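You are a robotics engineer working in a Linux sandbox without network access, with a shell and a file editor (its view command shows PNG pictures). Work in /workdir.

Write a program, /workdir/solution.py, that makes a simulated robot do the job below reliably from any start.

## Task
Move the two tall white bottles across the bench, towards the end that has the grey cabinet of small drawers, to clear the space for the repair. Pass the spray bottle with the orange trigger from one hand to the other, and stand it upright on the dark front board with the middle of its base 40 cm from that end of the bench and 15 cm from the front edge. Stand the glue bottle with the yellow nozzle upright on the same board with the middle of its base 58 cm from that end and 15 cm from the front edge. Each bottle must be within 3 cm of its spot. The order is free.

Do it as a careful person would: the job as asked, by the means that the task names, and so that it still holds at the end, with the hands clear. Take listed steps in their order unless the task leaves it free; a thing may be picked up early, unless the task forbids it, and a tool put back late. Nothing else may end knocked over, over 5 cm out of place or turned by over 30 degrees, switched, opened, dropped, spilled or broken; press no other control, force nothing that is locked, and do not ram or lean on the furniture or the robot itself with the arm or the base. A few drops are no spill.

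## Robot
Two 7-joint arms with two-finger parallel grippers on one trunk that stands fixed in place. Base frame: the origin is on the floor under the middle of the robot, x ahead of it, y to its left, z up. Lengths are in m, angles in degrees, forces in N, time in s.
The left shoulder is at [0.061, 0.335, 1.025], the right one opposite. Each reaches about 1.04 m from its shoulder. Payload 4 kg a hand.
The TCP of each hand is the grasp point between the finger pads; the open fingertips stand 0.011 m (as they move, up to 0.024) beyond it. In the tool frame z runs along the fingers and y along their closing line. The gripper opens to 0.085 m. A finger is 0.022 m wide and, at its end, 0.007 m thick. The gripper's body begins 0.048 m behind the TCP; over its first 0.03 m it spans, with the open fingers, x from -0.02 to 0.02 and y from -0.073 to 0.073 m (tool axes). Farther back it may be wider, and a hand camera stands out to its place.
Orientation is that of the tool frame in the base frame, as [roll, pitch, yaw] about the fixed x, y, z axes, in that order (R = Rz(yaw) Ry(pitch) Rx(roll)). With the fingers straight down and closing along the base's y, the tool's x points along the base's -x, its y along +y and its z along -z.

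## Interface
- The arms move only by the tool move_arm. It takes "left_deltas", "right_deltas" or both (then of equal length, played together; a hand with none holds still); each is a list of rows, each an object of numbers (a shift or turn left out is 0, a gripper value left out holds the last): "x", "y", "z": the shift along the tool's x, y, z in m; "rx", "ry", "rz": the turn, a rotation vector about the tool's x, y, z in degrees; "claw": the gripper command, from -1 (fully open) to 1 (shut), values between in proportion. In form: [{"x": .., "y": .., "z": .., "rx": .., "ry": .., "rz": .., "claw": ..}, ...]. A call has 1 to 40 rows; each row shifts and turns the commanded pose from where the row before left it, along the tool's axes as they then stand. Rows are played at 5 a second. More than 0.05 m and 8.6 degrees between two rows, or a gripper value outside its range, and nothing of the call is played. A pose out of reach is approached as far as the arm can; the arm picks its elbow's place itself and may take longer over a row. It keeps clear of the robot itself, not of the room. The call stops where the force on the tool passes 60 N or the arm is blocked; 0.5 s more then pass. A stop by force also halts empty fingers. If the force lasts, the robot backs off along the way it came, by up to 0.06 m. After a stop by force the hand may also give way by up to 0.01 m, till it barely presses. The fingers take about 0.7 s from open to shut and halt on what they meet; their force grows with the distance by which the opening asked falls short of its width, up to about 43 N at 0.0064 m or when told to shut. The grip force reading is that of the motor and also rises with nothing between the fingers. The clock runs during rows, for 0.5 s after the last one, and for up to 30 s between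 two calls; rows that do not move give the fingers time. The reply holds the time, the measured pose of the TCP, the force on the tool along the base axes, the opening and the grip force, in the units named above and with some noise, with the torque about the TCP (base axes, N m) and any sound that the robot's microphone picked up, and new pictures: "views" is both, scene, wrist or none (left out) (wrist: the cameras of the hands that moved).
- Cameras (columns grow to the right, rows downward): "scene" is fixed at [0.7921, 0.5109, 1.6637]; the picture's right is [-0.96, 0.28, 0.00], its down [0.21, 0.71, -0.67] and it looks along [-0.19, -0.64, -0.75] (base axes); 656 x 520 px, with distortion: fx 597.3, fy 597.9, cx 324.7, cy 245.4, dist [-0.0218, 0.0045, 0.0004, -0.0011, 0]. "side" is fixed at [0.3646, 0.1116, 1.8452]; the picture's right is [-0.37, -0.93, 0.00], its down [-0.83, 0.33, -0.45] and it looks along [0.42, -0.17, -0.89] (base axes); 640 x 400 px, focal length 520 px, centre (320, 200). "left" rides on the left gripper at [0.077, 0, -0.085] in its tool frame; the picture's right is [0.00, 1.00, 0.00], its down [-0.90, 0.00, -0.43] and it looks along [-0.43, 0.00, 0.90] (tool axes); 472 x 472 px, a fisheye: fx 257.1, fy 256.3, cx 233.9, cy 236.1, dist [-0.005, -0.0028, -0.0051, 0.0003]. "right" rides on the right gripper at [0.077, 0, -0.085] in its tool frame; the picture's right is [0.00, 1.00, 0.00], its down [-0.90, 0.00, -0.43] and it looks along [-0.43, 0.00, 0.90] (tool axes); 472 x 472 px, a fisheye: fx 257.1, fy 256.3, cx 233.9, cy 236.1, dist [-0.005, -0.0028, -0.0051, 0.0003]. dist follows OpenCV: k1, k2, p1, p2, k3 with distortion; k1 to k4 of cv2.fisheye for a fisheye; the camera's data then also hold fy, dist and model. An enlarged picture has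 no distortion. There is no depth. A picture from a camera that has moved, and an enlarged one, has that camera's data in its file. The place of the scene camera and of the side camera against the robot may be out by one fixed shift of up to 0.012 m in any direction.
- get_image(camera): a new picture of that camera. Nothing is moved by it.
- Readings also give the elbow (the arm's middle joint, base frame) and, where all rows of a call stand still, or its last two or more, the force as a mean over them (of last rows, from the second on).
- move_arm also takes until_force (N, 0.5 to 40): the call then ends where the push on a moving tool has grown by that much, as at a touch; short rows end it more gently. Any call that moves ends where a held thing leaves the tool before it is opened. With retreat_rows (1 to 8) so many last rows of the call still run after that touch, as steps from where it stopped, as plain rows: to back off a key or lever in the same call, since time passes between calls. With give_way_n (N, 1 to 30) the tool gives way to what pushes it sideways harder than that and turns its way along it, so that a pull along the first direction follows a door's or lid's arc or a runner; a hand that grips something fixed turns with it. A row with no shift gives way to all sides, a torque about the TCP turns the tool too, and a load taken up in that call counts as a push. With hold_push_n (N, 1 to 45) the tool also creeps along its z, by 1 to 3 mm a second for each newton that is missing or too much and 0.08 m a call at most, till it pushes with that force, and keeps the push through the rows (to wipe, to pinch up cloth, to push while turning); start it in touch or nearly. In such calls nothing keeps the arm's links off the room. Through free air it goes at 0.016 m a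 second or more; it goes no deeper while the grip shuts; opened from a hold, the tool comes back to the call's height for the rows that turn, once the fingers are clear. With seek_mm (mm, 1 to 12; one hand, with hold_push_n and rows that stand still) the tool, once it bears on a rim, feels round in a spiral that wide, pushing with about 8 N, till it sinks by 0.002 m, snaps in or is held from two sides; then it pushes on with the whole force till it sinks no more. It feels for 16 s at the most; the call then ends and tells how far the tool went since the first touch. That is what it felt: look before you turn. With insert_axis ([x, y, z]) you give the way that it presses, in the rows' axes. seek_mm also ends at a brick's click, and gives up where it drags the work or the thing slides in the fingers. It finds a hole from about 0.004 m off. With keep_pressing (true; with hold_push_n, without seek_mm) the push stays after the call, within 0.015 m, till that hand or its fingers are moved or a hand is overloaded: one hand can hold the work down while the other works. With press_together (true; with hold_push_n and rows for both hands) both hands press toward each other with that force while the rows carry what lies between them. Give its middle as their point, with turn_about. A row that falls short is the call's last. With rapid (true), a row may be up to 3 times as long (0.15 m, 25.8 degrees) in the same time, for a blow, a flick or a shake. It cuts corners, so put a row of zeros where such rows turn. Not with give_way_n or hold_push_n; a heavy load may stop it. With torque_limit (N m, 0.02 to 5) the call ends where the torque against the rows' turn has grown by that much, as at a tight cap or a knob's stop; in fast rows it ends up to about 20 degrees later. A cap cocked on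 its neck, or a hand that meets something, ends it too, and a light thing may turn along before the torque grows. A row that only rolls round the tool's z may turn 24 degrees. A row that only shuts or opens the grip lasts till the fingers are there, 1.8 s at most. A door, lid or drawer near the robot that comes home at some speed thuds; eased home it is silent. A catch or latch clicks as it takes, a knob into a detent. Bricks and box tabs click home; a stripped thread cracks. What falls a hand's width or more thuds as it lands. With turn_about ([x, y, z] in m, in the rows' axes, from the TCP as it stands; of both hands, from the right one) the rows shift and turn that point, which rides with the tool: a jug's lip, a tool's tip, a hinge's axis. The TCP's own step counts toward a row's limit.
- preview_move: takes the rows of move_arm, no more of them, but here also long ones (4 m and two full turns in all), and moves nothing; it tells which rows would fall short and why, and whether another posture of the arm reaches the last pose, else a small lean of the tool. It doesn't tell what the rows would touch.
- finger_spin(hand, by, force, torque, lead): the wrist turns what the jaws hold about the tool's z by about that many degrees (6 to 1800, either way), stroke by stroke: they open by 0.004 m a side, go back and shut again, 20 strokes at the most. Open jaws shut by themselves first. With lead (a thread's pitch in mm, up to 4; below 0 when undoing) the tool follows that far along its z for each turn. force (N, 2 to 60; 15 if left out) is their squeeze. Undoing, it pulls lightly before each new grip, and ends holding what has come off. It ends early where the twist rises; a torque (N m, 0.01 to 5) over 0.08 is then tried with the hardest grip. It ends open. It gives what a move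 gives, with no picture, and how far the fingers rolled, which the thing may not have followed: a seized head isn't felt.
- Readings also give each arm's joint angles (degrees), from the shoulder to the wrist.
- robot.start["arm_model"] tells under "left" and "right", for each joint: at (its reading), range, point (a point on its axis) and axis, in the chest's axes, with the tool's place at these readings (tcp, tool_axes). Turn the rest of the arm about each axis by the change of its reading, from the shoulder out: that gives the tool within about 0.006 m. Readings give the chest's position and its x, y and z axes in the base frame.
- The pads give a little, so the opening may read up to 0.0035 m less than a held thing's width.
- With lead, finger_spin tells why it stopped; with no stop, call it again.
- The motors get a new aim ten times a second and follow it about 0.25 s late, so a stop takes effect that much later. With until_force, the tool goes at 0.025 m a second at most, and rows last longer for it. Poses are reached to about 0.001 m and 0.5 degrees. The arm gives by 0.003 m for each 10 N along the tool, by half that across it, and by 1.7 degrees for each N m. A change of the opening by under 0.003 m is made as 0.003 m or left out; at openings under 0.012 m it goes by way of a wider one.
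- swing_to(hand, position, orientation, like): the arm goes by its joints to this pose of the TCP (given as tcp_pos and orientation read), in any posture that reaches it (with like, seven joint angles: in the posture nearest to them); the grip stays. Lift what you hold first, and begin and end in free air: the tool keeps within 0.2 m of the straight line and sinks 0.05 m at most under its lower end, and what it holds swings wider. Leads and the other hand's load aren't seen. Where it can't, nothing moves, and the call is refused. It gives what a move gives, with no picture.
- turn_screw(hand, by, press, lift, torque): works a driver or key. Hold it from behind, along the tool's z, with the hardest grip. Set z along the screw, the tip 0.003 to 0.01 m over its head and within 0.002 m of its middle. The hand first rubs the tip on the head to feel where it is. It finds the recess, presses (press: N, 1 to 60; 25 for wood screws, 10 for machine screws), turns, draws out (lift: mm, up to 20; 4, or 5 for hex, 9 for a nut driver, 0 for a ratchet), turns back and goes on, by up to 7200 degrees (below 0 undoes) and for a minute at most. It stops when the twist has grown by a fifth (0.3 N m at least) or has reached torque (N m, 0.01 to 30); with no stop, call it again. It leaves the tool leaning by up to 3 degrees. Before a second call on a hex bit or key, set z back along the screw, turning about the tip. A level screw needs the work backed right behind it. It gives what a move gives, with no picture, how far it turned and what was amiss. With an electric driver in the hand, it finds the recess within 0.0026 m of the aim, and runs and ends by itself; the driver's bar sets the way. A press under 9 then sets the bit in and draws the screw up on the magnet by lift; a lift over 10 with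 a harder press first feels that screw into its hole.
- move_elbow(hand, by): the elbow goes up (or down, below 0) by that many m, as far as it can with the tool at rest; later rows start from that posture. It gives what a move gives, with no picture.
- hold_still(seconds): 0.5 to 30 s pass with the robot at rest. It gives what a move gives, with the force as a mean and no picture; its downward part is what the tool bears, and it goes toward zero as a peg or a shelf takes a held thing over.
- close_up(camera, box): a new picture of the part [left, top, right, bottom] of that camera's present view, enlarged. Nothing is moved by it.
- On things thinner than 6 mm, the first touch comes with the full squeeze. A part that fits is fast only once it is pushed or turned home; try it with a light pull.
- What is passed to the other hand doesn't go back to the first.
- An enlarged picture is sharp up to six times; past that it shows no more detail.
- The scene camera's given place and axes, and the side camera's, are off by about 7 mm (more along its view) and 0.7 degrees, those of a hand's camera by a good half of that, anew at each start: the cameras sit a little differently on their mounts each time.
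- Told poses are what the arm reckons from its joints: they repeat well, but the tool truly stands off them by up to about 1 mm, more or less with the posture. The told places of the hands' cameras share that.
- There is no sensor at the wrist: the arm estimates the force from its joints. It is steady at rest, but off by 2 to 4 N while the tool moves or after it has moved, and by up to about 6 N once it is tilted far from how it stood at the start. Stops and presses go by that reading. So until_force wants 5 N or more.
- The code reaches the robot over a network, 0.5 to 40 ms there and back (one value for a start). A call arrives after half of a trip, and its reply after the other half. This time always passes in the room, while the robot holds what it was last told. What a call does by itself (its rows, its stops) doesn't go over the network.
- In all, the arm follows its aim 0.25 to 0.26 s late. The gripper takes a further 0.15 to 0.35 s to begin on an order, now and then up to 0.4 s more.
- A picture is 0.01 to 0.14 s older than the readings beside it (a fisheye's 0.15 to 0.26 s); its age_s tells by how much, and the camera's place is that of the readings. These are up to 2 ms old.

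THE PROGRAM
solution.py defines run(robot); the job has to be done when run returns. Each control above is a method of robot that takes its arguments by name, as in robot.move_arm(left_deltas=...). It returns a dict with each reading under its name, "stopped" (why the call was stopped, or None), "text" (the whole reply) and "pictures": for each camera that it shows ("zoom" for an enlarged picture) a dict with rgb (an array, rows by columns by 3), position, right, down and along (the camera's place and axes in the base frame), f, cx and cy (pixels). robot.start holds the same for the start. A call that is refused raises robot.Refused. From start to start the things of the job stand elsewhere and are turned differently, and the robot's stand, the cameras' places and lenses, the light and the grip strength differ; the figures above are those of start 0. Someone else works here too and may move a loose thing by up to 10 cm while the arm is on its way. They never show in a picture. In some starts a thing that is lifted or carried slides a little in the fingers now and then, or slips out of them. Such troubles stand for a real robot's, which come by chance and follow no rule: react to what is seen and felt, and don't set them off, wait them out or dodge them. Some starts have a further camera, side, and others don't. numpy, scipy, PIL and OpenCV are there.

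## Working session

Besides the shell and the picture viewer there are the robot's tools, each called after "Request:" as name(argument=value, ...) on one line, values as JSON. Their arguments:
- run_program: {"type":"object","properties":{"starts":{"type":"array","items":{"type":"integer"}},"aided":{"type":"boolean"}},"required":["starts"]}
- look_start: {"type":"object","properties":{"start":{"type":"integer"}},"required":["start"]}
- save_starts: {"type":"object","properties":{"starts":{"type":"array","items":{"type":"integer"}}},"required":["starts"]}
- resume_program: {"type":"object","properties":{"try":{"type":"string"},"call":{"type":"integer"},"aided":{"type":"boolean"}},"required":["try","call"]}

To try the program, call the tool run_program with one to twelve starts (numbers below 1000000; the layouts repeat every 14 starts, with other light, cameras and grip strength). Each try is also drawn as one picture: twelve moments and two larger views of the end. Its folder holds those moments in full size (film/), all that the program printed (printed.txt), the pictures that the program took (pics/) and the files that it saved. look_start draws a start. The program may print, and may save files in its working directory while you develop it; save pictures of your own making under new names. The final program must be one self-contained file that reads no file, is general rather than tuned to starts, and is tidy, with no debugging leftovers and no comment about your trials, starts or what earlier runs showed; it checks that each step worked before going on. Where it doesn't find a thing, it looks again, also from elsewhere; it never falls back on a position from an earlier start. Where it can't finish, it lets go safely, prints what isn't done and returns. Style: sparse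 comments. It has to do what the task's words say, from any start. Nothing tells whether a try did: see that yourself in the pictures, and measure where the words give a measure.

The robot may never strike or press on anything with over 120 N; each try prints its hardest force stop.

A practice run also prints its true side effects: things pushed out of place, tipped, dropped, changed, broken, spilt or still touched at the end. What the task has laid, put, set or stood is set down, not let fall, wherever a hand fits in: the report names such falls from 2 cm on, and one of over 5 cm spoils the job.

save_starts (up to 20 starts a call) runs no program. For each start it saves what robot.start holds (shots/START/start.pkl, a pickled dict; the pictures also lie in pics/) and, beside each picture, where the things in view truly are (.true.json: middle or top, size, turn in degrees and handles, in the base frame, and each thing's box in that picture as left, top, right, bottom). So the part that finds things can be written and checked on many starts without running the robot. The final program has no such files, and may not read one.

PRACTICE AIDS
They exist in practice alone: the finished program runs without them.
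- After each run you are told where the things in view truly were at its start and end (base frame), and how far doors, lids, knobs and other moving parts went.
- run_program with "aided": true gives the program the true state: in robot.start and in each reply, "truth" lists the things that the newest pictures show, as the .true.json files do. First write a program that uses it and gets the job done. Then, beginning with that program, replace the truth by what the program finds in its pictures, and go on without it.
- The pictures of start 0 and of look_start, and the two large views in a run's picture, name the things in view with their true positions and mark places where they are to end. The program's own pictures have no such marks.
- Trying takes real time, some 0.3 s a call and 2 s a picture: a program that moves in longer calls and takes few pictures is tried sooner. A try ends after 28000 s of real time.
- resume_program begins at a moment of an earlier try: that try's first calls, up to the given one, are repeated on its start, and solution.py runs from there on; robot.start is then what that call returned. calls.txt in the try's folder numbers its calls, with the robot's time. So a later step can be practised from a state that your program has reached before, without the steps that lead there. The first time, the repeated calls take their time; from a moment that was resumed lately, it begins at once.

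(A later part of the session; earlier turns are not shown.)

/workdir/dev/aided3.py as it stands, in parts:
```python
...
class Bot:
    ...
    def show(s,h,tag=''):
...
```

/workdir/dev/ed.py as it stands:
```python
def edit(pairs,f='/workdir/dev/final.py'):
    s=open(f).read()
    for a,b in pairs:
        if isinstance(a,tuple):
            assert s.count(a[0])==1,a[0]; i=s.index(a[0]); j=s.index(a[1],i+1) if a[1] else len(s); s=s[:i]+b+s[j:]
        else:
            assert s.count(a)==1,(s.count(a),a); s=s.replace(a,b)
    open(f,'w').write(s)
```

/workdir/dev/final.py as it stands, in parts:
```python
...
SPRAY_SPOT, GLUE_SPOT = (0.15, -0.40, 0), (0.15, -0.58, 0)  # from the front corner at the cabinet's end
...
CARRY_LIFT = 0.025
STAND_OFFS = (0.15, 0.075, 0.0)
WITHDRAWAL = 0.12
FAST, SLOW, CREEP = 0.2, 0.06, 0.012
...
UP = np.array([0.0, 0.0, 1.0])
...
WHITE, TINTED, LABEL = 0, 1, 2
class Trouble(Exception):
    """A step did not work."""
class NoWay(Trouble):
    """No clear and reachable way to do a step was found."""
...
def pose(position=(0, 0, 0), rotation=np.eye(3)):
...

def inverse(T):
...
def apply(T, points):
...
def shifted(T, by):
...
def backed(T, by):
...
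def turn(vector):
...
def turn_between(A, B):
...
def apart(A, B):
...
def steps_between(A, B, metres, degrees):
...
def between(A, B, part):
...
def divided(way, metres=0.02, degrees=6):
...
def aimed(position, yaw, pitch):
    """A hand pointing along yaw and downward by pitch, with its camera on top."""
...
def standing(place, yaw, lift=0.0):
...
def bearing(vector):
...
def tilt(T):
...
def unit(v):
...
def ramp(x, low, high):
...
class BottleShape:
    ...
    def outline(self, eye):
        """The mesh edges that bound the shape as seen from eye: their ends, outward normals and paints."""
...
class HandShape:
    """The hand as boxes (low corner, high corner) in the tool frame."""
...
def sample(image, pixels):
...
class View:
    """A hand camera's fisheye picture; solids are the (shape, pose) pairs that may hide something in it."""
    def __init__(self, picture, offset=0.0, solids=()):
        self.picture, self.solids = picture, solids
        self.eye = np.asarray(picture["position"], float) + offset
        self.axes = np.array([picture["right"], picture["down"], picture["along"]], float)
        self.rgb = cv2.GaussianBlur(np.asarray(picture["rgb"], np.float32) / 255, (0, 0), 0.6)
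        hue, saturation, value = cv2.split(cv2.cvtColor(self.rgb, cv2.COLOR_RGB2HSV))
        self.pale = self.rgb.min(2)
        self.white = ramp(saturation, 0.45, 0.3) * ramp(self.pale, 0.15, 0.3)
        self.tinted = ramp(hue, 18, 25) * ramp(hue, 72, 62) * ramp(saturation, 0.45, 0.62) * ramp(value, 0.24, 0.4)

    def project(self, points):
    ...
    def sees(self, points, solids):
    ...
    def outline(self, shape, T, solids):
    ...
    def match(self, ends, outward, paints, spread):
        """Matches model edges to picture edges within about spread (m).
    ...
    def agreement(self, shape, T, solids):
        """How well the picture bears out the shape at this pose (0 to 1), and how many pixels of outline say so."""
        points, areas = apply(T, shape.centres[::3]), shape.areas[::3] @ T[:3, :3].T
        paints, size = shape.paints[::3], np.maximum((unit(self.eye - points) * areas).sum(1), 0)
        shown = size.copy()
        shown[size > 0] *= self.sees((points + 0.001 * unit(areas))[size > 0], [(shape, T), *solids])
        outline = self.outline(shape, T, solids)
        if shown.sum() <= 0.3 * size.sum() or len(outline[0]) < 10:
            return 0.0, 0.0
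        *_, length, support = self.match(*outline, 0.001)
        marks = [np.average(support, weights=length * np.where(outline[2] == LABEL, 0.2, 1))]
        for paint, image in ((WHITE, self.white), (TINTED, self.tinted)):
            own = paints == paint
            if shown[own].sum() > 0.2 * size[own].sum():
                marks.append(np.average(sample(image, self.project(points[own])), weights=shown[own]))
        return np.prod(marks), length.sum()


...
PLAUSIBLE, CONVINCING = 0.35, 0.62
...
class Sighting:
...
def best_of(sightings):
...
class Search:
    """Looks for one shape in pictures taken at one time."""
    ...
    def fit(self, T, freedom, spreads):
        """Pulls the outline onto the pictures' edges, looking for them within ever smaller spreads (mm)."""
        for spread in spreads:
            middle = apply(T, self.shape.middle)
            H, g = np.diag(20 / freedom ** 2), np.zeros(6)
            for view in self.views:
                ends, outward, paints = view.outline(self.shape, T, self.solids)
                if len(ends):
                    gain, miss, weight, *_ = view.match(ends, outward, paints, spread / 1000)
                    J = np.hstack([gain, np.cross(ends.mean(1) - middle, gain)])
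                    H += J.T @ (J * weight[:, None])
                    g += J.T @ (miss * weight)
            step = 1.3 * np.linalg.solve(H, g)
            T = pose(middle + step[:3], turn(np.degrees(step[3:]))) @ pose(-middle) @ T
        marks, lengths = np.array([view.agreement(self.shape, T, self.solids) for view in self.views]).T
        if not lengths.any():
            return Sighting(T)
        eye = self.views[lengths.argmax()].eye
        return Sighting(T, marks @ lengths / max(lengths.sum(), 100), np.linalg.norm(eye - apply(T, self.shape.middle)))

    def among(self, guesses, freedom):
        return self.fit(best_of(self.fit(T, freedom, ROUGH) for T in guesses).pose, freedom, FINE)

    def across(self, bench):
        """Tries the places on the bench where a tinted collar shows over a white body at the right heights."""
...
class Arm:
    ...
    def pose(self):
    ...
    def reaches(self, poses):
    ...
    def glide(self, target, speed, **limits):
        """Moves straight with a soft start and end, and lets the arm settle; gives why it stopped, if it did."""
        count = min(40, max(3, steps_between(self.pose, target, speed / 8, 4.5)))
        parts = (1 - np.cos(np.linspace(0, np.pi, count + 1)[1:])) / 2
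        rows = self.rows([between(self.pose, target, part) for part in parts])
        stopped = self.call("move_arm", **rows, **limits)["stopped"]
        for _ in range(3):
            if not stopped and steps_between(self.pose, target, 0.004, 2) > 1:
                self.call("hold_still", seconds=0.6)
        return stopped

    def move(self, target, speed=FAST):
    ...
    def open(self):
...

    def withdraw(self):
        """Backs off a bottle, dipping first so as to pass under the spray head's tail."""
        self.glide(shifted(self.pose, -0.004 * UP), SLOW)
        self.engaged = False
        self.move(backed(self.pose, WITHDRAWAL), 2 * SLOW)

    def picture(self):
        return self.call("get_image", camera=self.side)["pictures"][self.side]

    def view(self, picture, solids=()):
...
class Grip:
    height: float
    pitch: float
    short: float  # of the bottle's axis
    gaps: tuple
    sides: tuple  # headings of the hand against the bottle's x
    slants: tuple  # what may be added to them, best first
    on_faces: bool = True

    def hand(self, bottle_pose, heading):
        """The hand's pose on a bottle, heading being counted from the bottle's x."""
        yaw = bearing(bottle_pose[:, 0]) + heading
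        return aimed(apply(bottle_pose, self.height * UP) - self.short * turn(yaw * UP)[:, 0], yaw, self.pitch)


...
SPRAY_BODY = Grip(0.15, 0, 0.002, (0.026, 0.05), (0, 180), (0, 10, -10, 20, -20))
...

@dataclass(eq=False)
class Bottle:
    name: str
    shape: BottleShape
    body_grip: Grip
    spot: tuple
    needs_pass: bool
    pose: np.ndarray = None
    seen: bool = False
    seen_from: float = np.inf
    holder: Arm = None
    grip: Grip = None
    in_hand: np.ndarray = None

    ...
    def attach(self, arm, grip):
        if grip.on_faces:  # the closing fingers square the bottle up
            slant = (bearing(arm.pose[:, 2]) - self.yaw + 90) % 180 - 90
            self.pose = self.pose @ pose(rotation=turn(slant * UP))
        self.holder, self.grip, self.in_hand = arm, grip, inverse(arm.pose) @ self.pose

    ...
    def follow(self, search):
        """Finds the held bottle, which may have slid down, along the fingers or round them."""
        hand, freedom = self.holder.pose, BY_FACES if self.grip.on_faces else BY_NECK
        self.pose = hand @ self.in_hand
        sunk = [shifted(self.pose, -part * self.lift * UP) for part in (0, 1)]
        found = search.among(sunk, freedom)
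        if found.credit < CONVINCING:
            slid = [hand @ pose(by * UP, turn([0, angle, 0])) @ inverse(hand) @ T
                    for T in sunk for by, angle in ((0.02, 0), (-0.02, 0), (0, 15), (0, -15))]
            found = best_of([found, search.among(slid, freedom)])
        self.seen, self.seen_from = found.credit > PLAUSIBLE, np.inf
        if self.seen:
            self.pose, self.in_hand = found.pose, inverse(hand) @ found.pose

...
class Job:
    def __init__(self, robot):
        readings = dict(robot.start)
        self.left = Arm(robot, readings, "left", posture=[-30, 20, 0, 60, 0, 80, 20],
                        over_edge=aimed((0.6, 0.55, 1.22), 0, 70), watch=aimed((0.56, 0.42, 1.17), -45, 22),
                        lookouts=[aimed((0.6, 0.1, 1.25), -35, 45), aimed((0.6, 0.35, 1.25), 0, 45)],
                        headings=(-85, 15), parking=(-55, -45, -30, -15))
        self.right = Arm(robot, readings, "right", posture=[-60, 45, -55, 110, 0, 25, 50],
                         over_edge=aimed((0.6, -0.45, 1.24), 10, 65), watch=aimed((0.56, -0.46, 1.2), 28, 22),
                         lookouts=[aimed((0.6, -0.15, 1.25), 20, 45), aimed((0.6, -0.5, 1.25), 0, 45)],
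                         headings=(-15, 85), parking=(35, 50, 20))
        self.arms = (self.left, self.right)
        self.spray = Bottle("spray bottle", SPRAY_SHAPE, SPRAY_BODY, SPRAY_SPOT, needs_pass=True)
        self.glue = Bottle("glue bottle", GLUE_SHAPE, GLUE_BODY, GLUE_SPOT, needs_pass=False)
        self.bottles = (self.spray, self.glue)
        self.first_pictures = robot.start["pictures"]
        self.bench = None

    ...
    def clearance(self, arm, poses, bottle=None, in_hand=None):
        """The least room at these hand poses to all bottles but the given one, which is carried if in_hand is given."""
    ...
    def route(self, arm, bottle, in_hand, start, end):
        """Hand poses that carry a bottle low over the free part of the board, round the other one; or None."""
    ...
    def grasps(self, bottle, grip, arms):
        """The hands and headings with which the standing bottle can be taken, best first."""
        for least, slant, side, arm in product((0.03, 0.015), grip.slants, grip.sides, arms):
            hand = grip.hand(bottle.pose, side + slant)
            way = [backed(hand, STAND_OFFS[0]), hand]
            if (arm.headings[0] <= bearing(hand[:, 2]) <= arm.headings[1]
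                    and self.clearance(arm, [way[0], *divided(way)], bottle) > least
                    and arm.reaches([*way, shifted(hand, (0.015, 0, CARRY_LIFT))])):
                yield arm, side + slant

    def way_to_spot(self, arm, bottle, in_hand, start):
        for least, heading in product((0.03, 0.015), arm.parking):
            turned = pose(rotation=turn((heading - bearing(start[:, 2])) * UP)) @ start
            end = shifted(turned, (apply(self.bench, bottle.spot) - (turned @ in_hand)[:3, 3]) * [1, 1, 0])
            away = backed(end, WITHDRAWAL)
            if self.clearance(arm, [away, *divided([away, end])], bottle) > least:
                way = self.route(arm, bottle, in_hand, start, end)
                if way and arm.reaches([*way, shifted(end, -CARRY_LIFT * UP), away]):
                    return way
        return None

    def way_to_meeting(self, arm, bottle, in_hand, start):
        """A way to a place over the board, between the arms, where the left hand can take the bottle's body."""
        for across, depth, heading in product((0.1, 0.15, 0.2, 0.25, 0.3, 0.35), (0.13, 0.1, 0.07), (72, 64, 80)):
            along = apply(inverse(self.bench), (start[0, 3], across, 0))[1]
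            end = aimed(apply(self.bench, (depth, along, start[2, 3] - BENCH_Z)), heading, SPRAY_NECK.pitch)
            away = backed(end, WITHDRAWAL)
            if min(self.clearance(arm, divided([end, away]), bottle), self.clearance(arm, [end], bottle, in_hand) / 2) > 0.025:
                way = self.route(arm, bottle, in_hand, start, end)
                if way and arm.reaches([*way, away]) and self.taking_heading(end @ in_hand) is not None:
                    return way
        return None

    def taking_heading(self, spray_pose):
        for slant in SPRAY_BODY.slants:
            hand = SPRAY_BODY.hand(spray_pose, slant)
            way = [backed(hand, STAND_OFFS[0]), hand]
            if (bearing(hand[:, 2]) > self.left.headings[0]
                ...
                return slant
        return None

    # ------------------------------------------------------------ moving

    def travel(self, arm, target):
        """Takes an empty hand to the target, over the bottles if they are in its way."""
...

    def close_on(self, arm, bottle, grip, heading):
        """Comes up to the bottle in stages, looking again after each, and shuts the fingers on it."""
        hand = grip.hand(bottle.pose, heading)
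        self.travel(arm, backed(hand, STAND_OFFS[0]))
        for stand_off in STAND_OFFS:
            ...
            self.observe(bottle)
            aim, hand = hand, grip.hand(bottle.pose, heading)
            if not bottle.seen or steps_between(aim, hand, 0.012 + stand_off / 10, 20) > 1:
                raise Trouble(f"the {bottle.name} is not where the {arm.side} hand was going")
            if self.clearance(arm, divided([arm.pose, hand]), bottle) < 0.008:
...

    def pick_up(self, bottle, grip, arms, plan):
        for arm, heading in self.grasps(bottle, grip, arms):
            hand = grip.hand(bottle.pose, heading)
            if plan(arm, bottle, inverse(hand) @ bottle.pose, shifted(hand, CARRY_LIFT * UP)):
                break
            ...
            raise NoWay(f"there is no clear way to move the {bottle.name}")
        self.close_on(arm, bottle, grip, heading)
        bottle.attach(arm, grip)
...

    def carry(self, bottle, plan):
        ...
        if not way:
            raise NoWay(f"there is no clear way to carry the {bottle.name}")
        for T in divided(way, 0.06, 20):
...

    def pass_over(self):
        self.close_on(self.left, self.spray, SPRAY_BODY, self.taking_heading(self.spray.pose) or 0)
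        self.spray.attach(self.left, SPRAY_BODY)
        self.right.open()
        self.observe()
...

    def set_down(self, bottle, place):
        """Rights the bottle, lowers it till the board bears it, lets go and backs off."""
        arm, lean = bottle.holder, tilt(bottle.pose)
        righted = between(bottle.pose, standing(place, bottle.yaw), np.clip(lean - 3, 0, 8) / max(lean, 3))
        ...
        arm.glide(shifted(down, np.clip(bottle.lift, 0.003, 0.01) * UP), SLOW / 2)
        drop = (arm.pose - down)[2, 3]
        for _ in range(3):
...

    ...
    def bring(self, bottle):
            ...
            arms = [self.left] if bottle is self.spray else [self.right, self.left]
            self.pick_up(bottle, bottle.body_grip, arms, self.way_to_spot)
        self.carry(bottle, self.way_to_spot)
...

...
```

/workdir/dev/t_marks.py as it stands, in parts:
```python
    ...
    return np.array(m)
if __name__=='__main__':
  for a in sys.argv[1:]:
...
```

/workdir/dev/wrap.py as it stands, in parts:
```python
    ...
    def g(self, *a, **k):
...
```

```bash
cd /workdir/dev && nproc && python - <<'E'
from ed import edit
edit([
("WHITE, TINTED, LABEL = 0, 1, 2\n","WHITE, TINTED, LABEL = 0, 1, 2\nFLOOR_GREY = np.array([0.48, 0.46, 0.42])\n"),
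("def __init__(self, picture, offset=0.0, solids=()):","def __init__(self, picture, gains, offset=0.0, solids=()):"),
("""cv2.GaussianBlur(np.asarray(picture["rgb"], np.float32) / 255, (0, 0), 0.6)""","""cv2.GaussianBlur(np.float32(picture["rgb"] * gains), (0, 0), 0.6)"""),
("        self.camera_offset = np.zeros(3)\n","""        self.first_picture = readings["pictures"][side]
        self.gains = FLOOR_GREY / np.percentile(np.maximum(self.first_picture["rgb"], 1), 80, axis=(0, 1))
        self.camera_offset = np.zeros(3)
"""),
("return View(picture, self.pose[:3, :3] @ self.camera_offset, solids)","return View(picture, self.gains, self.pose[:3, :3] @ self.camera_offset, solids)"),
("""        self.first_pictures = robot.start["pictures"]\n""",""),
("pictures = [self.first_pictures[arm.side]]","pictures = [arm.first_picture]"),
("[View(picture) for picture in pictures]","[View(picture, arm.gains) for picture in pictures]"),
])
E
cat > show.py <<'E'
import sys,functools; from ds import *
import final as M
load=functools.lru_cache(4)(load)
def first(r,cam): return cv2.imread(f'/workdir/runs/{r}/pics/000_{cam}.png')[...,::-1]
def gains(im): return M.FLOOR_GREY/np.percentile(np.maximum(im,1),80,axis=(0,1))
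def obs(r,n,deg=lambda im,cam:im):
    S=load(r); P=S[n-2:n]; hands=[(M.HandShape(p['gap']),p['hand']) for p in P]
    return P,[M.View(dict(p,rgb=deg(cv2.imdecode(p['rgb'],1),p['cam'])),gains(deg(first(r,p['cam']),p['cam'])),p['hand'][:3,:3]@p['off'],hands) for p in P]
def paint(v,items):
    im=v.picture['rgb'].copy()
    for sh,T in items:
        e,_,pa=v.outline(sh,T,[i for i in items if i[0] is not sh])
        for (a,b),c in zip(v.project(e),pa): cv2.line(im,tuple((a*16).astype(int)),tuple((b*16).astype(int)),[(255,0,0),(0,0,255),(0,255,0)][c],1,cv2.LINE_AA,4)
    return im
if __name__=='__main__':
    ims=[]
    for a in sys.argv[1:]:
        r,ns=a.split(':')
        for n in ns.split(','):
            P,V=obs(r,int(n)); it=[(s,T) for s,T in zip((M.SPRAY_SHAPE,M.GLUE_SHAPE),P[1]['est']) if T is not None]
            for v in V: im=paint(v,it); cv2.putText(im,f'{r}:{n}',(4,14),0,.45,(255,255,0)); ims.append(im)
    while len(ims)%4: ims.append(ims[0]*0)
    cv2.imwrite('/workdir/pics/show.png',np.vstack([np.hstack(ims[i:i+4]) for i in range(0,len(ims),4)])[...,::-1])
E
cat > t_rob.py <<'E'
import os; os.environ['OMP_NUM_THREADS']=os.environ['OPENBLAS_NUM_THREADS']='1'
from show import *; import re, multiprocessing as mp
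cv2.setNumThreads(1)
u8=lambda x:np.clip(x,0,255).astype(np.uint8)
rng=np.random.default_rng(0)
DEG=dict(none=lambda im:im, dark=lambda im:u8(im*.35+rng.normal(0,2,im.shape)), bright=lambda im:u8(cv2.GaussianBlur(im*2.3,(0,0),.7)), blue=lambda im:u8(im*[.75,1,1.25]), red=lambda im:u8(im*[1.25,1,.78]),
         noise=lambda im:u8(im+rng.normal(0,10,im.shape)), blur=lambda im:cv2.GaussianBlur(im,(0,0),1.8))
def cases(pats,step):
    C=[]
    for d in sorted(sum((glob.glob(f'/workdir/runs/{p}*') for p in pats),[])):
        r=d.split('/')[-1]; ctx=''; 
        for l in open(d+'/log.txt'):
            if l.startswith('>>'): ctx=l
            m=re.match(r'\s+OBS(\d+) (\w+) (\w+) (\S+)',l)
            if not m: continue
            n=int(m[1])
            if (r=='013_start29' and n>40) or (r=='014_start39' and (n>58 or n in(44,46))): continue
            if r[:3]=='013' and m[2]=='spra' and (m[4]=='left' or 'left spray' in ctx): continue
            if m[4]!='-' or 'survey' in ctx or m[2] in ctx: C.append((r,n,int(m[2]=='glue'),m[4],'survey' if 'survey' in ctx else 'near' if m[4]=='-' else m[4]))
    return C[::step]
def one(a):
    (r,n,b,h,kind),dg,cam=a
    P,V=obs(r,n,lambda im,c:DEG[dg](im) if c==cam else im); est=P[1]['est']; sh=(M.SPRAY_SHAPE,M.GLUE_SHAPE)
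    s=M.Search(V,sh[b],[(sh[1-b],est[1-b])]); fr=M.ON_BOARD if h=='-' else M.IN_HAND
    f=s.fit(M.shifted(est[b],[.002,-.002,0]),fr,M.ROUGH+M.FINE); mid=lambda T:M.apply(T,sh[b].middle)
    a=n*2.4; g=s.fit(M.shifted(est[b],.04*np.array([np.cos(a),np.sin(a),0])),fr,M.ROUGH+M.FINE)
    return f.credit,np.linalg.norm(mid(f.pose)-mid(est[b]))*1e3,g.credit*(np.linalg.norm(mid(g.pose)-mid(est[b]))>.02)
if __name__=='__main__':
    C=cases(sys.argv[1].split(','),int(sys.argv[2])); print(len(C))
    with mp.Pool() as pool:
        for dg in sys.argv[3:]:
            A=[(c,dg,cam) for c in C for cam in (('left','right') if dg!='none' else ('left',)) if dg=='none' or 'start35' not in c[0]]; R=np.array(pool.map(one,A,8))
            print(f'{dg:6} credit',np.percentile(R[:,0],[0,2,10,50]),'err',np.percentile(R[:,1],[50,95,100]),'neg',np.percentile(R[:,2],[90,98,100]),'low',[(A[i][0][0][2:3]+'_'+A[i][0][0][9:],*A[i][0][1:3],A[i][0][4][0],A[i][2][0]) for i in np.argsort(R[:,0])[:3]],'neg',A[R[:,2].argmax()][0][:3])
E
python - <<'E'
from ed import edit
edit([
("""BY_NECK = np.array([0.01, 0.01, 0.01, 0.08, 0.08, 0.15])
BY_FACES = np.array([0.01, 0.01, 0.01, 0.08, 0.08, 1e-6])
""","IN_HAND = np.array([0.01, 0.01, 0.01, 0.08, 0.08, 0.15])\n"),
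])
E
time python t_rob.py 013,014 1 none; time python t_rob.py 013,014 5 dark bright blue red noise blur
```

```text
2
549
none   credit [0.32 0.44 0.58 0.73] err [0.11 2.8  5.63] neg [0.17 0.27 0.48] low [('3_35', 12, 0, 'r', 'l'), ('4_39', 56, 0, 'n', 'l'), ('3_35', 4, 0, 's', 'l')] neg ('013_start29', 14, 0)
110
dark   credit [0.44 0.47 0.59 0.74] err [0.12 2.27 3.34] neg [0.19 0.28 0.38] low [('4_29', 46, 0, 'l', 'l'), ('4_29', 46, 0, 'l', 'r'), ('4_29', 36, 0, 'r', 'r')] neg ('013_start40', 80, 1)
bright credit [0.35 0.42 0.51 0.65] err [0.51 2.73 5.07] neg [0.18 0.24 0.32] low [('3_38', 62, 1, 'n', 'l'), ('3_38', 6, 0, 'n', 'r'), ('3_38', 72, 1, 'l', 'l')] neg ('013_start39', 100, 1)
blue   credit [0.44 0.47 0.59 0.74] err [0.13 2.32 3.45] neg [0.18 0.25 0.28] low [('4_29', 46, 0, 'l', 'l'), ('4_29', 46, 0, 'l', 'r'), ('4_29', 36, 0, 'r', 'r')] neg ('013_start33', 14, 0)
red    credit [0.37 0.46 0.59 0.73] err [0.14 2.33 3.51] neg [0.18 0.25 0.33] low [('3_38', 62, 1, 'n', 'l'), ('3_38', 72, 1, 'l', 'l'), ('4_29', 46, 0, 'l', 'r')] neg ('013_start33', 14, 0)
noise  credit [0.42 0.47 0.59 0.73] err [0.13 2.3  3.32] neg [0.19 0.28 0.41] low [('4_29', 46, 0, 'l', 'l'), ('4_29', 46, 0, 'l', 'r'), ('4_29', 36, 0, 'r', 'r')] neg ('013_start31', 68, 1)
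blur   credit [0.4  0.44 0.58 0.72] err [0.34 2.39 3.87] neg [0.17 0.27 0.72] low [('4_29', 46, 0, 'l', 'l'), ('4_36', 48, 0, 'l', 'l'), ('4_29', 46, 0, 'l', 'r')] neg ('014_start33', 50, 0)
real	2m3.948s
user	4m1.166s
sys	0m3.551s

real	4m56.307s
user	9m29.827s
sys	0m5.849s
```

```bash
cd /workdir/dev && cat > t_dump.py <<'E'
from t_rob import *
def raw(v,shape,T,solids):
    points, areas = M.apply(T, shape.centres[::3]), shape.areas[::3] @ T[:3, :3].T
    paints, size = shape.paints[::3], np.maximum((M.unit(v.eye - points) * areas).sum(1), 0)
    shown = size.copy(); shown[size > 0] *= v.sees((points + 0.001 * M.unit(areas))[size > 0], [(shape, T), *solids])
    o = v.outline(shape, T, solids)
    if len(o[0])<10 or shown.sum()==0: return None
    *_, length, support = v.match(*o, 0.001)
    d=dict(share=shown.sum()/size.sum(),length=length,support=support,ep=o[2],dist=np.linalg.norm(v.eye-M.apply(T,shape.middle)),
       out=M.sample(np.float32(v.picture['rgb'].min(2)),v.project(o[0].mean(1)+.004*o[1])))
    for pa in (0,1):
        own=paints==pa; m=own&(shown>0)
        d[pa]=(M.sample(v.rgb,v.project(points[m])),shown[m]) if shown[own].sum()>.2*size[own].sum() else None
    return d
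def two(a):
    (r,n,b,h,kind),dg,cam=a
    P,V=obs(r,n,lambda im,c:DEG[dg](im) if c==cam else im); est=P[1]['est']; sh=(M.SPRAY_SHAPE,M.GLUE_SHAPE); so=[(sh[1-b],est[1-b])]
    s=M.Search(V,sh[b],so); fr=M.ON_BOARD if h=='-' else M.IN_HAND; mid=lambda T:M.apply(T,sh[b].middle); out=[]
    if kind=='gone':
        s.solids=so=[]; al=[]; am=s.among; s.among=lambda *x:(al.append(am(*x)),al[-1])[1]; s.across(P[1]['bench'])
        return [(a,0,[raw(v,sh[b],g.pose,so) for v in V]) for g in al]
    f=s.fit(M.shifted(est[b],[.002,-.002,0]),fr,M.ROUGH+M.FINE); out.append((a,1,[raw(v,sh[b],f.pose,so) for v in V]))
    an=n*2.4; g=s.fit(M.shifted(est[b],.04*np.array([np.cos(an),np.sin(an),0])),fr,M.ROUGH+M.FINE)
    if np.linalg.norm(mid(g.pose)-mid(est[b]))>.02: out.append((a,0,[raw(v,sh[b],g.pose,so) for v in V]))
    return out
if __name__=='__main__':
    C=cases(['013','014'],1)
    A=[(c,'none','left') for c in C]+[(c,'bright',cam) for c in C[::3] for cam in('left','right') if 'start35' not in c[0]]+[(('013_start29',n,b,'-','gone'),'none','left') for n in (52,54,56,58,66) for b in (0,1)]
    with mp.Pool() as pool: R=sum(pool.map(two,A,8),[])
    pickle.dump(R,open('dump.pkl','wb'))
E
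time python t_dump.py
cat > t_cred.py <<'E'
from show import *
R=pickle.load(open('dump.pkl','rb')); ramp=M.ramp
for _,_,vs in R:
    for d in vs:
        for pa in (0,1):
            if d and d[pa]: d[pa]=(*cv2.cvtColor(d[pa][0][None],cv2.COLOR_RGB2HSV)[0].T,d[pa][0].min(1),d[pa][1])
W0=lambda h,s,v,p:ramp(s,.45,.3)*ramp(p,.15,.3)
T0=lambda h,s,v,p:ramp(h,18,25)*ramp(h,72,62)*ramp(s,.45,.62)*ramp(v,.24,.4)
def ev(name,W=W0,T=T0,wt=lambda d:d['length'].sum(),floor=100,pw=lambda d:1,glare=1,show=0):
    c=[];ms=[]
    for a,lab,vs in R:
        num=den=0;mm=[]
        for d in vs:
            if not d or d['share']<=.3: continue
            m=[np.average(d['support'],weights=d['length']*np.where(d['ep']==2,.2,1)*np.where((d['out']>235)&(d['ep']==0),glare,1))]+[np.average(f(*d[pa][:4]),weights=d[pa][4]) for pa,f in((0,W),(1,T)) if d[pa]]
            num+=np.prod(m)**pw(d)*wt(d); den+=wt(d); mm.append(np.array([d['dist'],d['share'],*m]))
        c.append(num/max(den,floor)); ms.append(mm)
    c=np.array(c); lab=np.array([r[1] for r in R]); br=np.array([r[0][1]=='bright' or 'start35' in r[0][0][0] for r in R])
    print(f'{name:12} pos',np.percentile(c[(lab==1)&~br],[0,1,5,50]),'bright',np.percentile(c[(lab==1)&br],[0,1,5,50]),'neg',np.percentile(c[lab==0],[50,95,99,100]))
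    if show:
        for i in [*np.argsort(np.where(lab==1,c,9))[:show],*np.argsort(np.where(lab==0,-c,9))[:show]]: print('   ',lab[i],round(c[i],2),*R[i][0][0][:4],*R[i][0][1:],*ms[i])
if __name__=='__main__':
    ev('now',show=6)
    W1=lambda h,s,v,p:ramp(s,.4,.25)*ramp(p,.12,.26)
    T1=lambda h,s,v,p:ramp(h,16,23)*ramp(h,72,62)*ramp(s+.3*np.minimum(v,.5),.5,.68)*ramp(v*s,.1,.2)
    ev('W1',W=W1); ev('T1',T=T1); ev('glare',glare=.2); sq=lambda d:d['share']*np.sqrt(d['length'].sum())
    ev('wt',wt=sq,floor=9); ev('wt2',wt=lambda d:d['share']*d['length'].sum(),floor=90); ev('pw',pw=lambda d:.5+.5*d['share'])
    ev('all',W=W1,T=T1,glare=.2,wt=lambda d:d['share']*d['length'].sum(),floor=90,show=6)
E
python t_cred.py
```

```text
now          pos [0.35 0.44 0.57 0.74] bright [0.31 0.36 0.45 0.64] neg [0.06 0.25 0.39 0.5 ]
    1 0.31 013_start38 64 1 left bright left [0.09 0.81 0.52 0.88 0.5 ] [0.55 0.68 0.96 0.95 0.8 ]
    1 0.32 013_start35 12 0 right none left [0.98 0.88 0.86 0.94 0.57] [0.15 0.41 0.5  0.94 0.64]
    1 0.35 014_start39 56 0 - none left [0.13 0.39 0.61 0.69 0.67] [0.76 0.94 0.9  0.98 0.74]
    1 0.36 014_start39 48 0 left bright right [0.15 0.38 0.76 0.36 0.82] [0.33 0.96 0.84 0.99 0.75]
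    1 0.36 013_start35 4 0 - none left [0.99 0.94 0.89 0.91 0.69] [0.41 0.93 0.63 0.99 0.46]
    1 0.36 014_start29 48 0 left bright left [0.13 0.36 0.59 0.66 0.62] [0.46 0.93 0.95 0.96 0.75]
    0 0.5 013_start29 14 0 right none left [0.74 0.95 0.81 0.8  0.76]
    0 0.47 013_start28 14 0 right bright right [0.82 0.88 0.78 0.86 0.7 ]
    0 0.46 014_start29 14 0 right none left [0.71 0.94 0.78 0.81 0.72]
    0 0.43 013_start37 14 0 right none left [0.75 0.92 0.79 0.82 0.66]
    0 0.39 013_start29 56 0 - none left [0.5  0.8  0.58 0.7 ] [0.72 0.45 0.61 0.56]
    0 0.39 013_start28 14 0 right none left [0.8  0.88 0.74 0.84 0.63]
W1           pos [0.38 0.45 0.58 0.75] bright [0.31 0.37 0.46 0.65] neg [0.06 0.25 0.38 0.49]
T1           pos [0.43 0.49 0.62 0.8 ] bright [0.34 0.42 0.51 0.71] neg [0.07 0.27 0.44 0.55]
glare        pos [0.35 0.44 0.57 0.74] bright [0.33 0.37 0.46 0.65] neg [0.06 0.25 0.39 0.5 ]
wt           pos [0.47 0.49 0.57 0.72] bright [0.36 0.41 0.48 0.62] neg [0.08 0.31 0.45 0.5 ]
wt2          pos [0.42 0.49 0.56 0.73] bright [0.3  0.38 0.46 0.64] neg [0.07 0.27 0.4  0.5 ]
pw           pos [0.46 0.53 0.61 0.78] bright [0.34 0.4  0.49 0.68] neg [0.07 0.32 0.41 0.5 ]
all          pos [0.51 0.58 0.65 0.8 ] bright [0.35 0.47 0.55 0.73] neg [0.08 0.31 0.44 0.55]
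    1 0.35 013_start38 64 1 left bright left [0.09 0.81 0.58 0.89 0.55] [0.55 0.68 0.96 0.96 0.87]
    1 0.42 013_start38 70 1 left bright left [0.1  0.82 0.71 0.88 0.57] [0.58 0.75 0.99 0.94 0.9 ]
    1 0.43 013_start35 12 0 right none left [0.98 0.88 0.86 0.95 0.66] [0.15 0.41 0.57 0.96 0.73]
    1 0.46 013_start38 76 1 left bright left [0.1  0.82 0.77 0.83 0.65] [0.68 0.79 0.97 0.93 0.87]
    1 0.47 013_start38 58 1 - bright left [0.24 0.96 0.64 0.93 0.56] [0.56 0.95 0.92 0.97 0.88]
    1 0.5 013_start35 4 0 - none left [0.99 0.94 0.89 0.9  0.8 ] [0.41 0.93 0.73 0.99 0.61]
    0 0.55 013_start28 14 0 right bright right [0.82 0.88 0.78 0.86 0.82]
    0 0.54 013_start29 14 0 right none left [0.74 0.95 0.81 0.8  0.83]
    0 0.5 014_start29 14 0 right none left [0.71 0.94 0.78 0.81 0.79]
    0 0.48 013_start37 14 0 right none left [0.75 0.92 0.79 0.82 0.74]
    0 0.46 013_start28 14 0 right none left [0.8  0.88 0.74 0.84 0.73]
    0 0.44 014_start36 14 0 right bright right [0.87 0.94 0.72 0.81 0.76]
real	4m24.525s
user	8m32.542s
sys	0m8.177s
```

```bash
cd /workdir/dev && python - <<'E'
from t_cred import *
W1=lambda h,s,v,p:ramp(s,.4,.25)*ramp(p,.12,.26)
T2=lambda h,s,v,p:ramp(h,16,23)*ramp(h,72,62)*ramp(s,.38,.56)*ramp(v*s,.1,.2)
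sq=lambda d:d['share']*np.sqrt(d['length'].sum())
ev('a',W=W1,T=T2,wt=sq,floor=9,show=3)
from ed import edit
edit([
("""        self.white = ramp(saturation, 0.45, 0.3) * ramp(self.pale, 0.15, 0.3)
        self.tinted = ramp(hue, 18, 25) * ramp(hue, 72, 62) * ramp(saturation, 0.45, 0.62) * ramp(value, 0.24, 0.4)
""","""        self.white = ramp(saturation, 0.4, 0.25) * ramp(self.pale, 0.12, 0.26)
        self.tinted = (ramp(hue, 16, 23) * ramp(hue, 72, 62)
                       * ramp(saturation, 0.38, 0.56) * ramp(saturation * value, 0.1, 0.2))
"""),
("(0 to 1), and how many pixels of outline say so.","(0 to 1), and how much that counts."),
("return np.prod(marks), length.sum()","return np.prod(marks), shown.sum() / size.sum() * np.sqrt(length.sum())"),
(("        marks, lengths = np.array","    def among"),"""        marks, weights = np.array([view.agreement(self.shape, T, self.solids) for view in self.views]).T
        distances = [np.linalg.norm(view.eye - apply(T, self.shape.middle)) for view in self.views]
        return Sighting(T, marks @ weights / max(weights.sum(), 9), np.where(weights, distances, np.inf).min())

"""),
# arm
("""            if not stopped and steps_between""","""            if not stopped and not limits and steps_between"""),
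(('    def withdraw(self):','    def picture'),'''    def withdraw(self):
        self.engaged = False
        if self.pose[2, 2] > 0.03:  # fingers that point up have to dip under the spray head's tail
            self.glide(shifted(self.pose, -0.004 * UP), SLOW)
        self.move(backed(self.pose, WITHDRAWAL), 2 * SLOW)

'''),
(("    on_faces: bool = True","@dataclass(eq=False)"),'''    slack: float  # how far the heading may be out

    def hand(self, bottle_pose, yaw):
        return aimed(apply(bottle_pose, self.height * UP) - self.short * turn(yaw * UP)[:, 0], yaw, self.pitch)


# The heavy spray bottle always hangs from above its centre of mass. Its neck is taken aslant, clear of
# trigger and tail, with the fingers tilted up under the collar; that leaves the shoulder for the other hand.
SPRAY_NECK = Grip(0.194, -4, 0.002, (0.025, 0.036), (140,), (0, 10, -8, 20, 30), slack=6)
SPRAY_SHOULDER = Grip(0.15, 0, 0.002, (0.033, 0.05), (0, 180), (0, 10, -10, 20, -20), slack=12)
GLUE_BODY = Grip(0.065, 20, 0.003, (0.035, 0.058), (0, 180), (0, 10, -10, 20, -20, 30, -30, 40, -40), slack=16)


'''),
("    body_grip: Grip\n","    last_grip: Grip\n"),
(("        if grip.on_faces:","        self.holder, self.grip, self.in_hand = arm"),""),
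(("        hand, freedom = self.holder.pose","        if self.seen:\n            self.pose, self.in_hand"),'''        hand = self.holder.pose
        self.pose = hand @ self.in_hand
        sunk = [shifted(self.pose, -part * self.lift * UP) for part in (0, 1)]
        found = search.among(sunk, IN_HAND)
        if found.credit < CONVINCING:
            slides = [slide for sign in (1, -1) for slide in (
                pose(0.02 * sign * UP), pose(rotation=turn([15 * sign, 0, 0])), pose(rotation=turn([0, 15 * sign, 0])))]
            slid = [hand @ slide @ inverse(hand) @ T for T in sunk for slide in slides]
            found = best_of([found, search.among(slid, IN_HAND)])
        self.seen, self.seen_from = found.credit > PLAUSIBLE, np.inf
'''),
("watch=aimed((0.56, -0.46, 1.2), 28, 22)","watch=aimed((0.56, -0.46, 1.2), 38, 22)"),
("SPRAY_SHAPE, SPRAY_BODY, SPRAY_SPOT","SPRAY_SHAPE, SPRAY_SHOULDER, SPRAY_SPOT"),
("The hands and headings with which","The arms and hand poses with which"),
("grip.hand(bottle.pose, side + slant)","grip.hand(bottle.pose, bottle.yaw + side + slant)"),
("yield arm, side + slant","yield arm, hand"),
("arm.reaches([*way, shifted(end, -CARRY_LIFT * UP), away])","arm.reaches([*way[1:], shifted(end, -CARRY_LIFT * UP), away])"),
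(("            if min(self.clearance(arm, divided([end, away])","    # ------------------------------------------------------------ moving"),'''            if (self.clearance(arm, divided([end, away]), bottle) > 0.025
                    and self.clearance(arm, [end], bottle, in_hand) > 0.05):
                way = self.route(arm, bottle, in_hand, start, end)
                if way and arm.reaches([*way[1:], away]) and self.taking_hand(end @ in_hand) is not None:
                    return way
        return None

    def taking_hand(self, spray_pose, least=0.025):
        for slant in SPRAY_SHOULDER.slants:
            hand = SPRAY_SHOULDER.hand(spray_pose, bearing(spray_pose[:, 0]) + slant)
            way = [backed(hand, STAND_OFFS[0]), hand]
            if (bearing(hand[:, 2]) > self.left.headings[0]
                    and self.clearance(self.left, divided(way), self.spray) > least and self.left.reaches(way)):
                return hand
        return None

'''),
("where the left hand can take the bottle's body.","where the left hand can take the bottle over."),
("def close_on(self, arm, bottle, grip, heading):","def close_on(self, arm, bottle, grip, hand):"),
("""        hand = grip.hand(bottle.pose, heading)
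        self.travel(""","""        first_seen = bottle.pose
        self.travel("""),
("""            aim, hand = hand, grip.hand(bottle.pose, heading)
            if not bottle.seen or steps_between(aim, hand, 0.012 + stand_off / 10, 20) > 1:
""","""            aim, hand = hand, grip.hand(bottle.pose, bearing(hand[:, 2]))
            turned = abs(turn_between(first_seen, bottle.pose)[2])
            if (not bottle.seen or apart(aim, hand) > 0.012 + stand_off / 10
                    or grip.slack < turned < bottle.shape.period - grip.slack):
"""),
("""        for arm, heading in self.grasps(bottle, grip, arms):
            hand = grip.hand(bottle.pose, heading)
""","""        for arm, hand in self.grasps(bottle, grip, arms):
"""),
("self.close_on(arm, bottle, grip, heading)","self.close_on(arm, bottle, grip, hand)"),
('raise NoWay(f"there is no clear way to carry','raise Trouble(f"there is no clear way to carry'),
("""        self.close_on(self.left, self.spray, SPRAY_BODY, self.taking_heading(self.spray.pose) or 0)
        self.spray.attach(self.left, SPRAY_BODY)
""","""        hand = self.taking_hand(self.spray.pose, least=0.012)
        if hand is None:
            raise Trouble("the left hand cannot get at the spray bottle")
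        self.close_on(self.left, self.spray, SPRAY_SHOULDER, hand)
        self.spray.attach(self.left, SPRAY_SHOULDER)
"""),
(("        arm, lean = bottle.holder","        drop = (arm.pose"),'''        arm, lean = bottle.holder, max(tilt(bottle.pose), 3)
        upright = standing(place, bottle.yaw)
        righted, eased = (between(bottle.pose, upright, angle / lean)[:3, :3] for angle in (lean - 3, min(lean - 3, 8)))
        down = pose(upright[:3, 3], righted) @ inverse(bottle.in_hand)
        down[:3, :3] = eased @ bottle.in_hand[:3, :3].T  # beyond that, the bottle turns between the pads
        arm.glide(shifted(down, np.clip(bottle.lift, 0.003, 0.01) * UP), SLOW / 2, until_force=12)
'''),
("bottle.body_grip","bottle.last_grip"),
])
E
cd .. && cat dev/final.py dev/wrap.py > solution.py && python -c "import solution"
```

```text
a            pos [0.51 0.58 0.65 0.79] bright [0.39 0.46 0.55 0.69] neg [0.09 0.34 0.49 0.53]
    1 0.39 013_start38 64 1 left bright left [0.09 0.81 0.52 0.89 0.54] [0.55 0.68 0.96 0.96 0.86]
    1 0.43 013_start35 12 0 right none left [0.98 0.88 0.86 0.95 0.64] [0.15 0.41 0.5  0.96 0.72]
    1 0.46 013_start35 4 0 - none left [0.99 0.94 0.89 0.9  0.78] [0.41 0.93 0.63 0.99 0.57]
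    0 0.53 013_start28 14 0 right bright right [0.82 0.88 0.78 0.86 0.79]
    0 0.53 013_start29 14 0 right none left [0.74 0.95 0.81 0.8  0.81]
    0 0.51 014_start33 50 0 left none left [0.11 0.3  0.17 0.61 0.09] [0.43 0.9  0.94 0.9  0.89]
```

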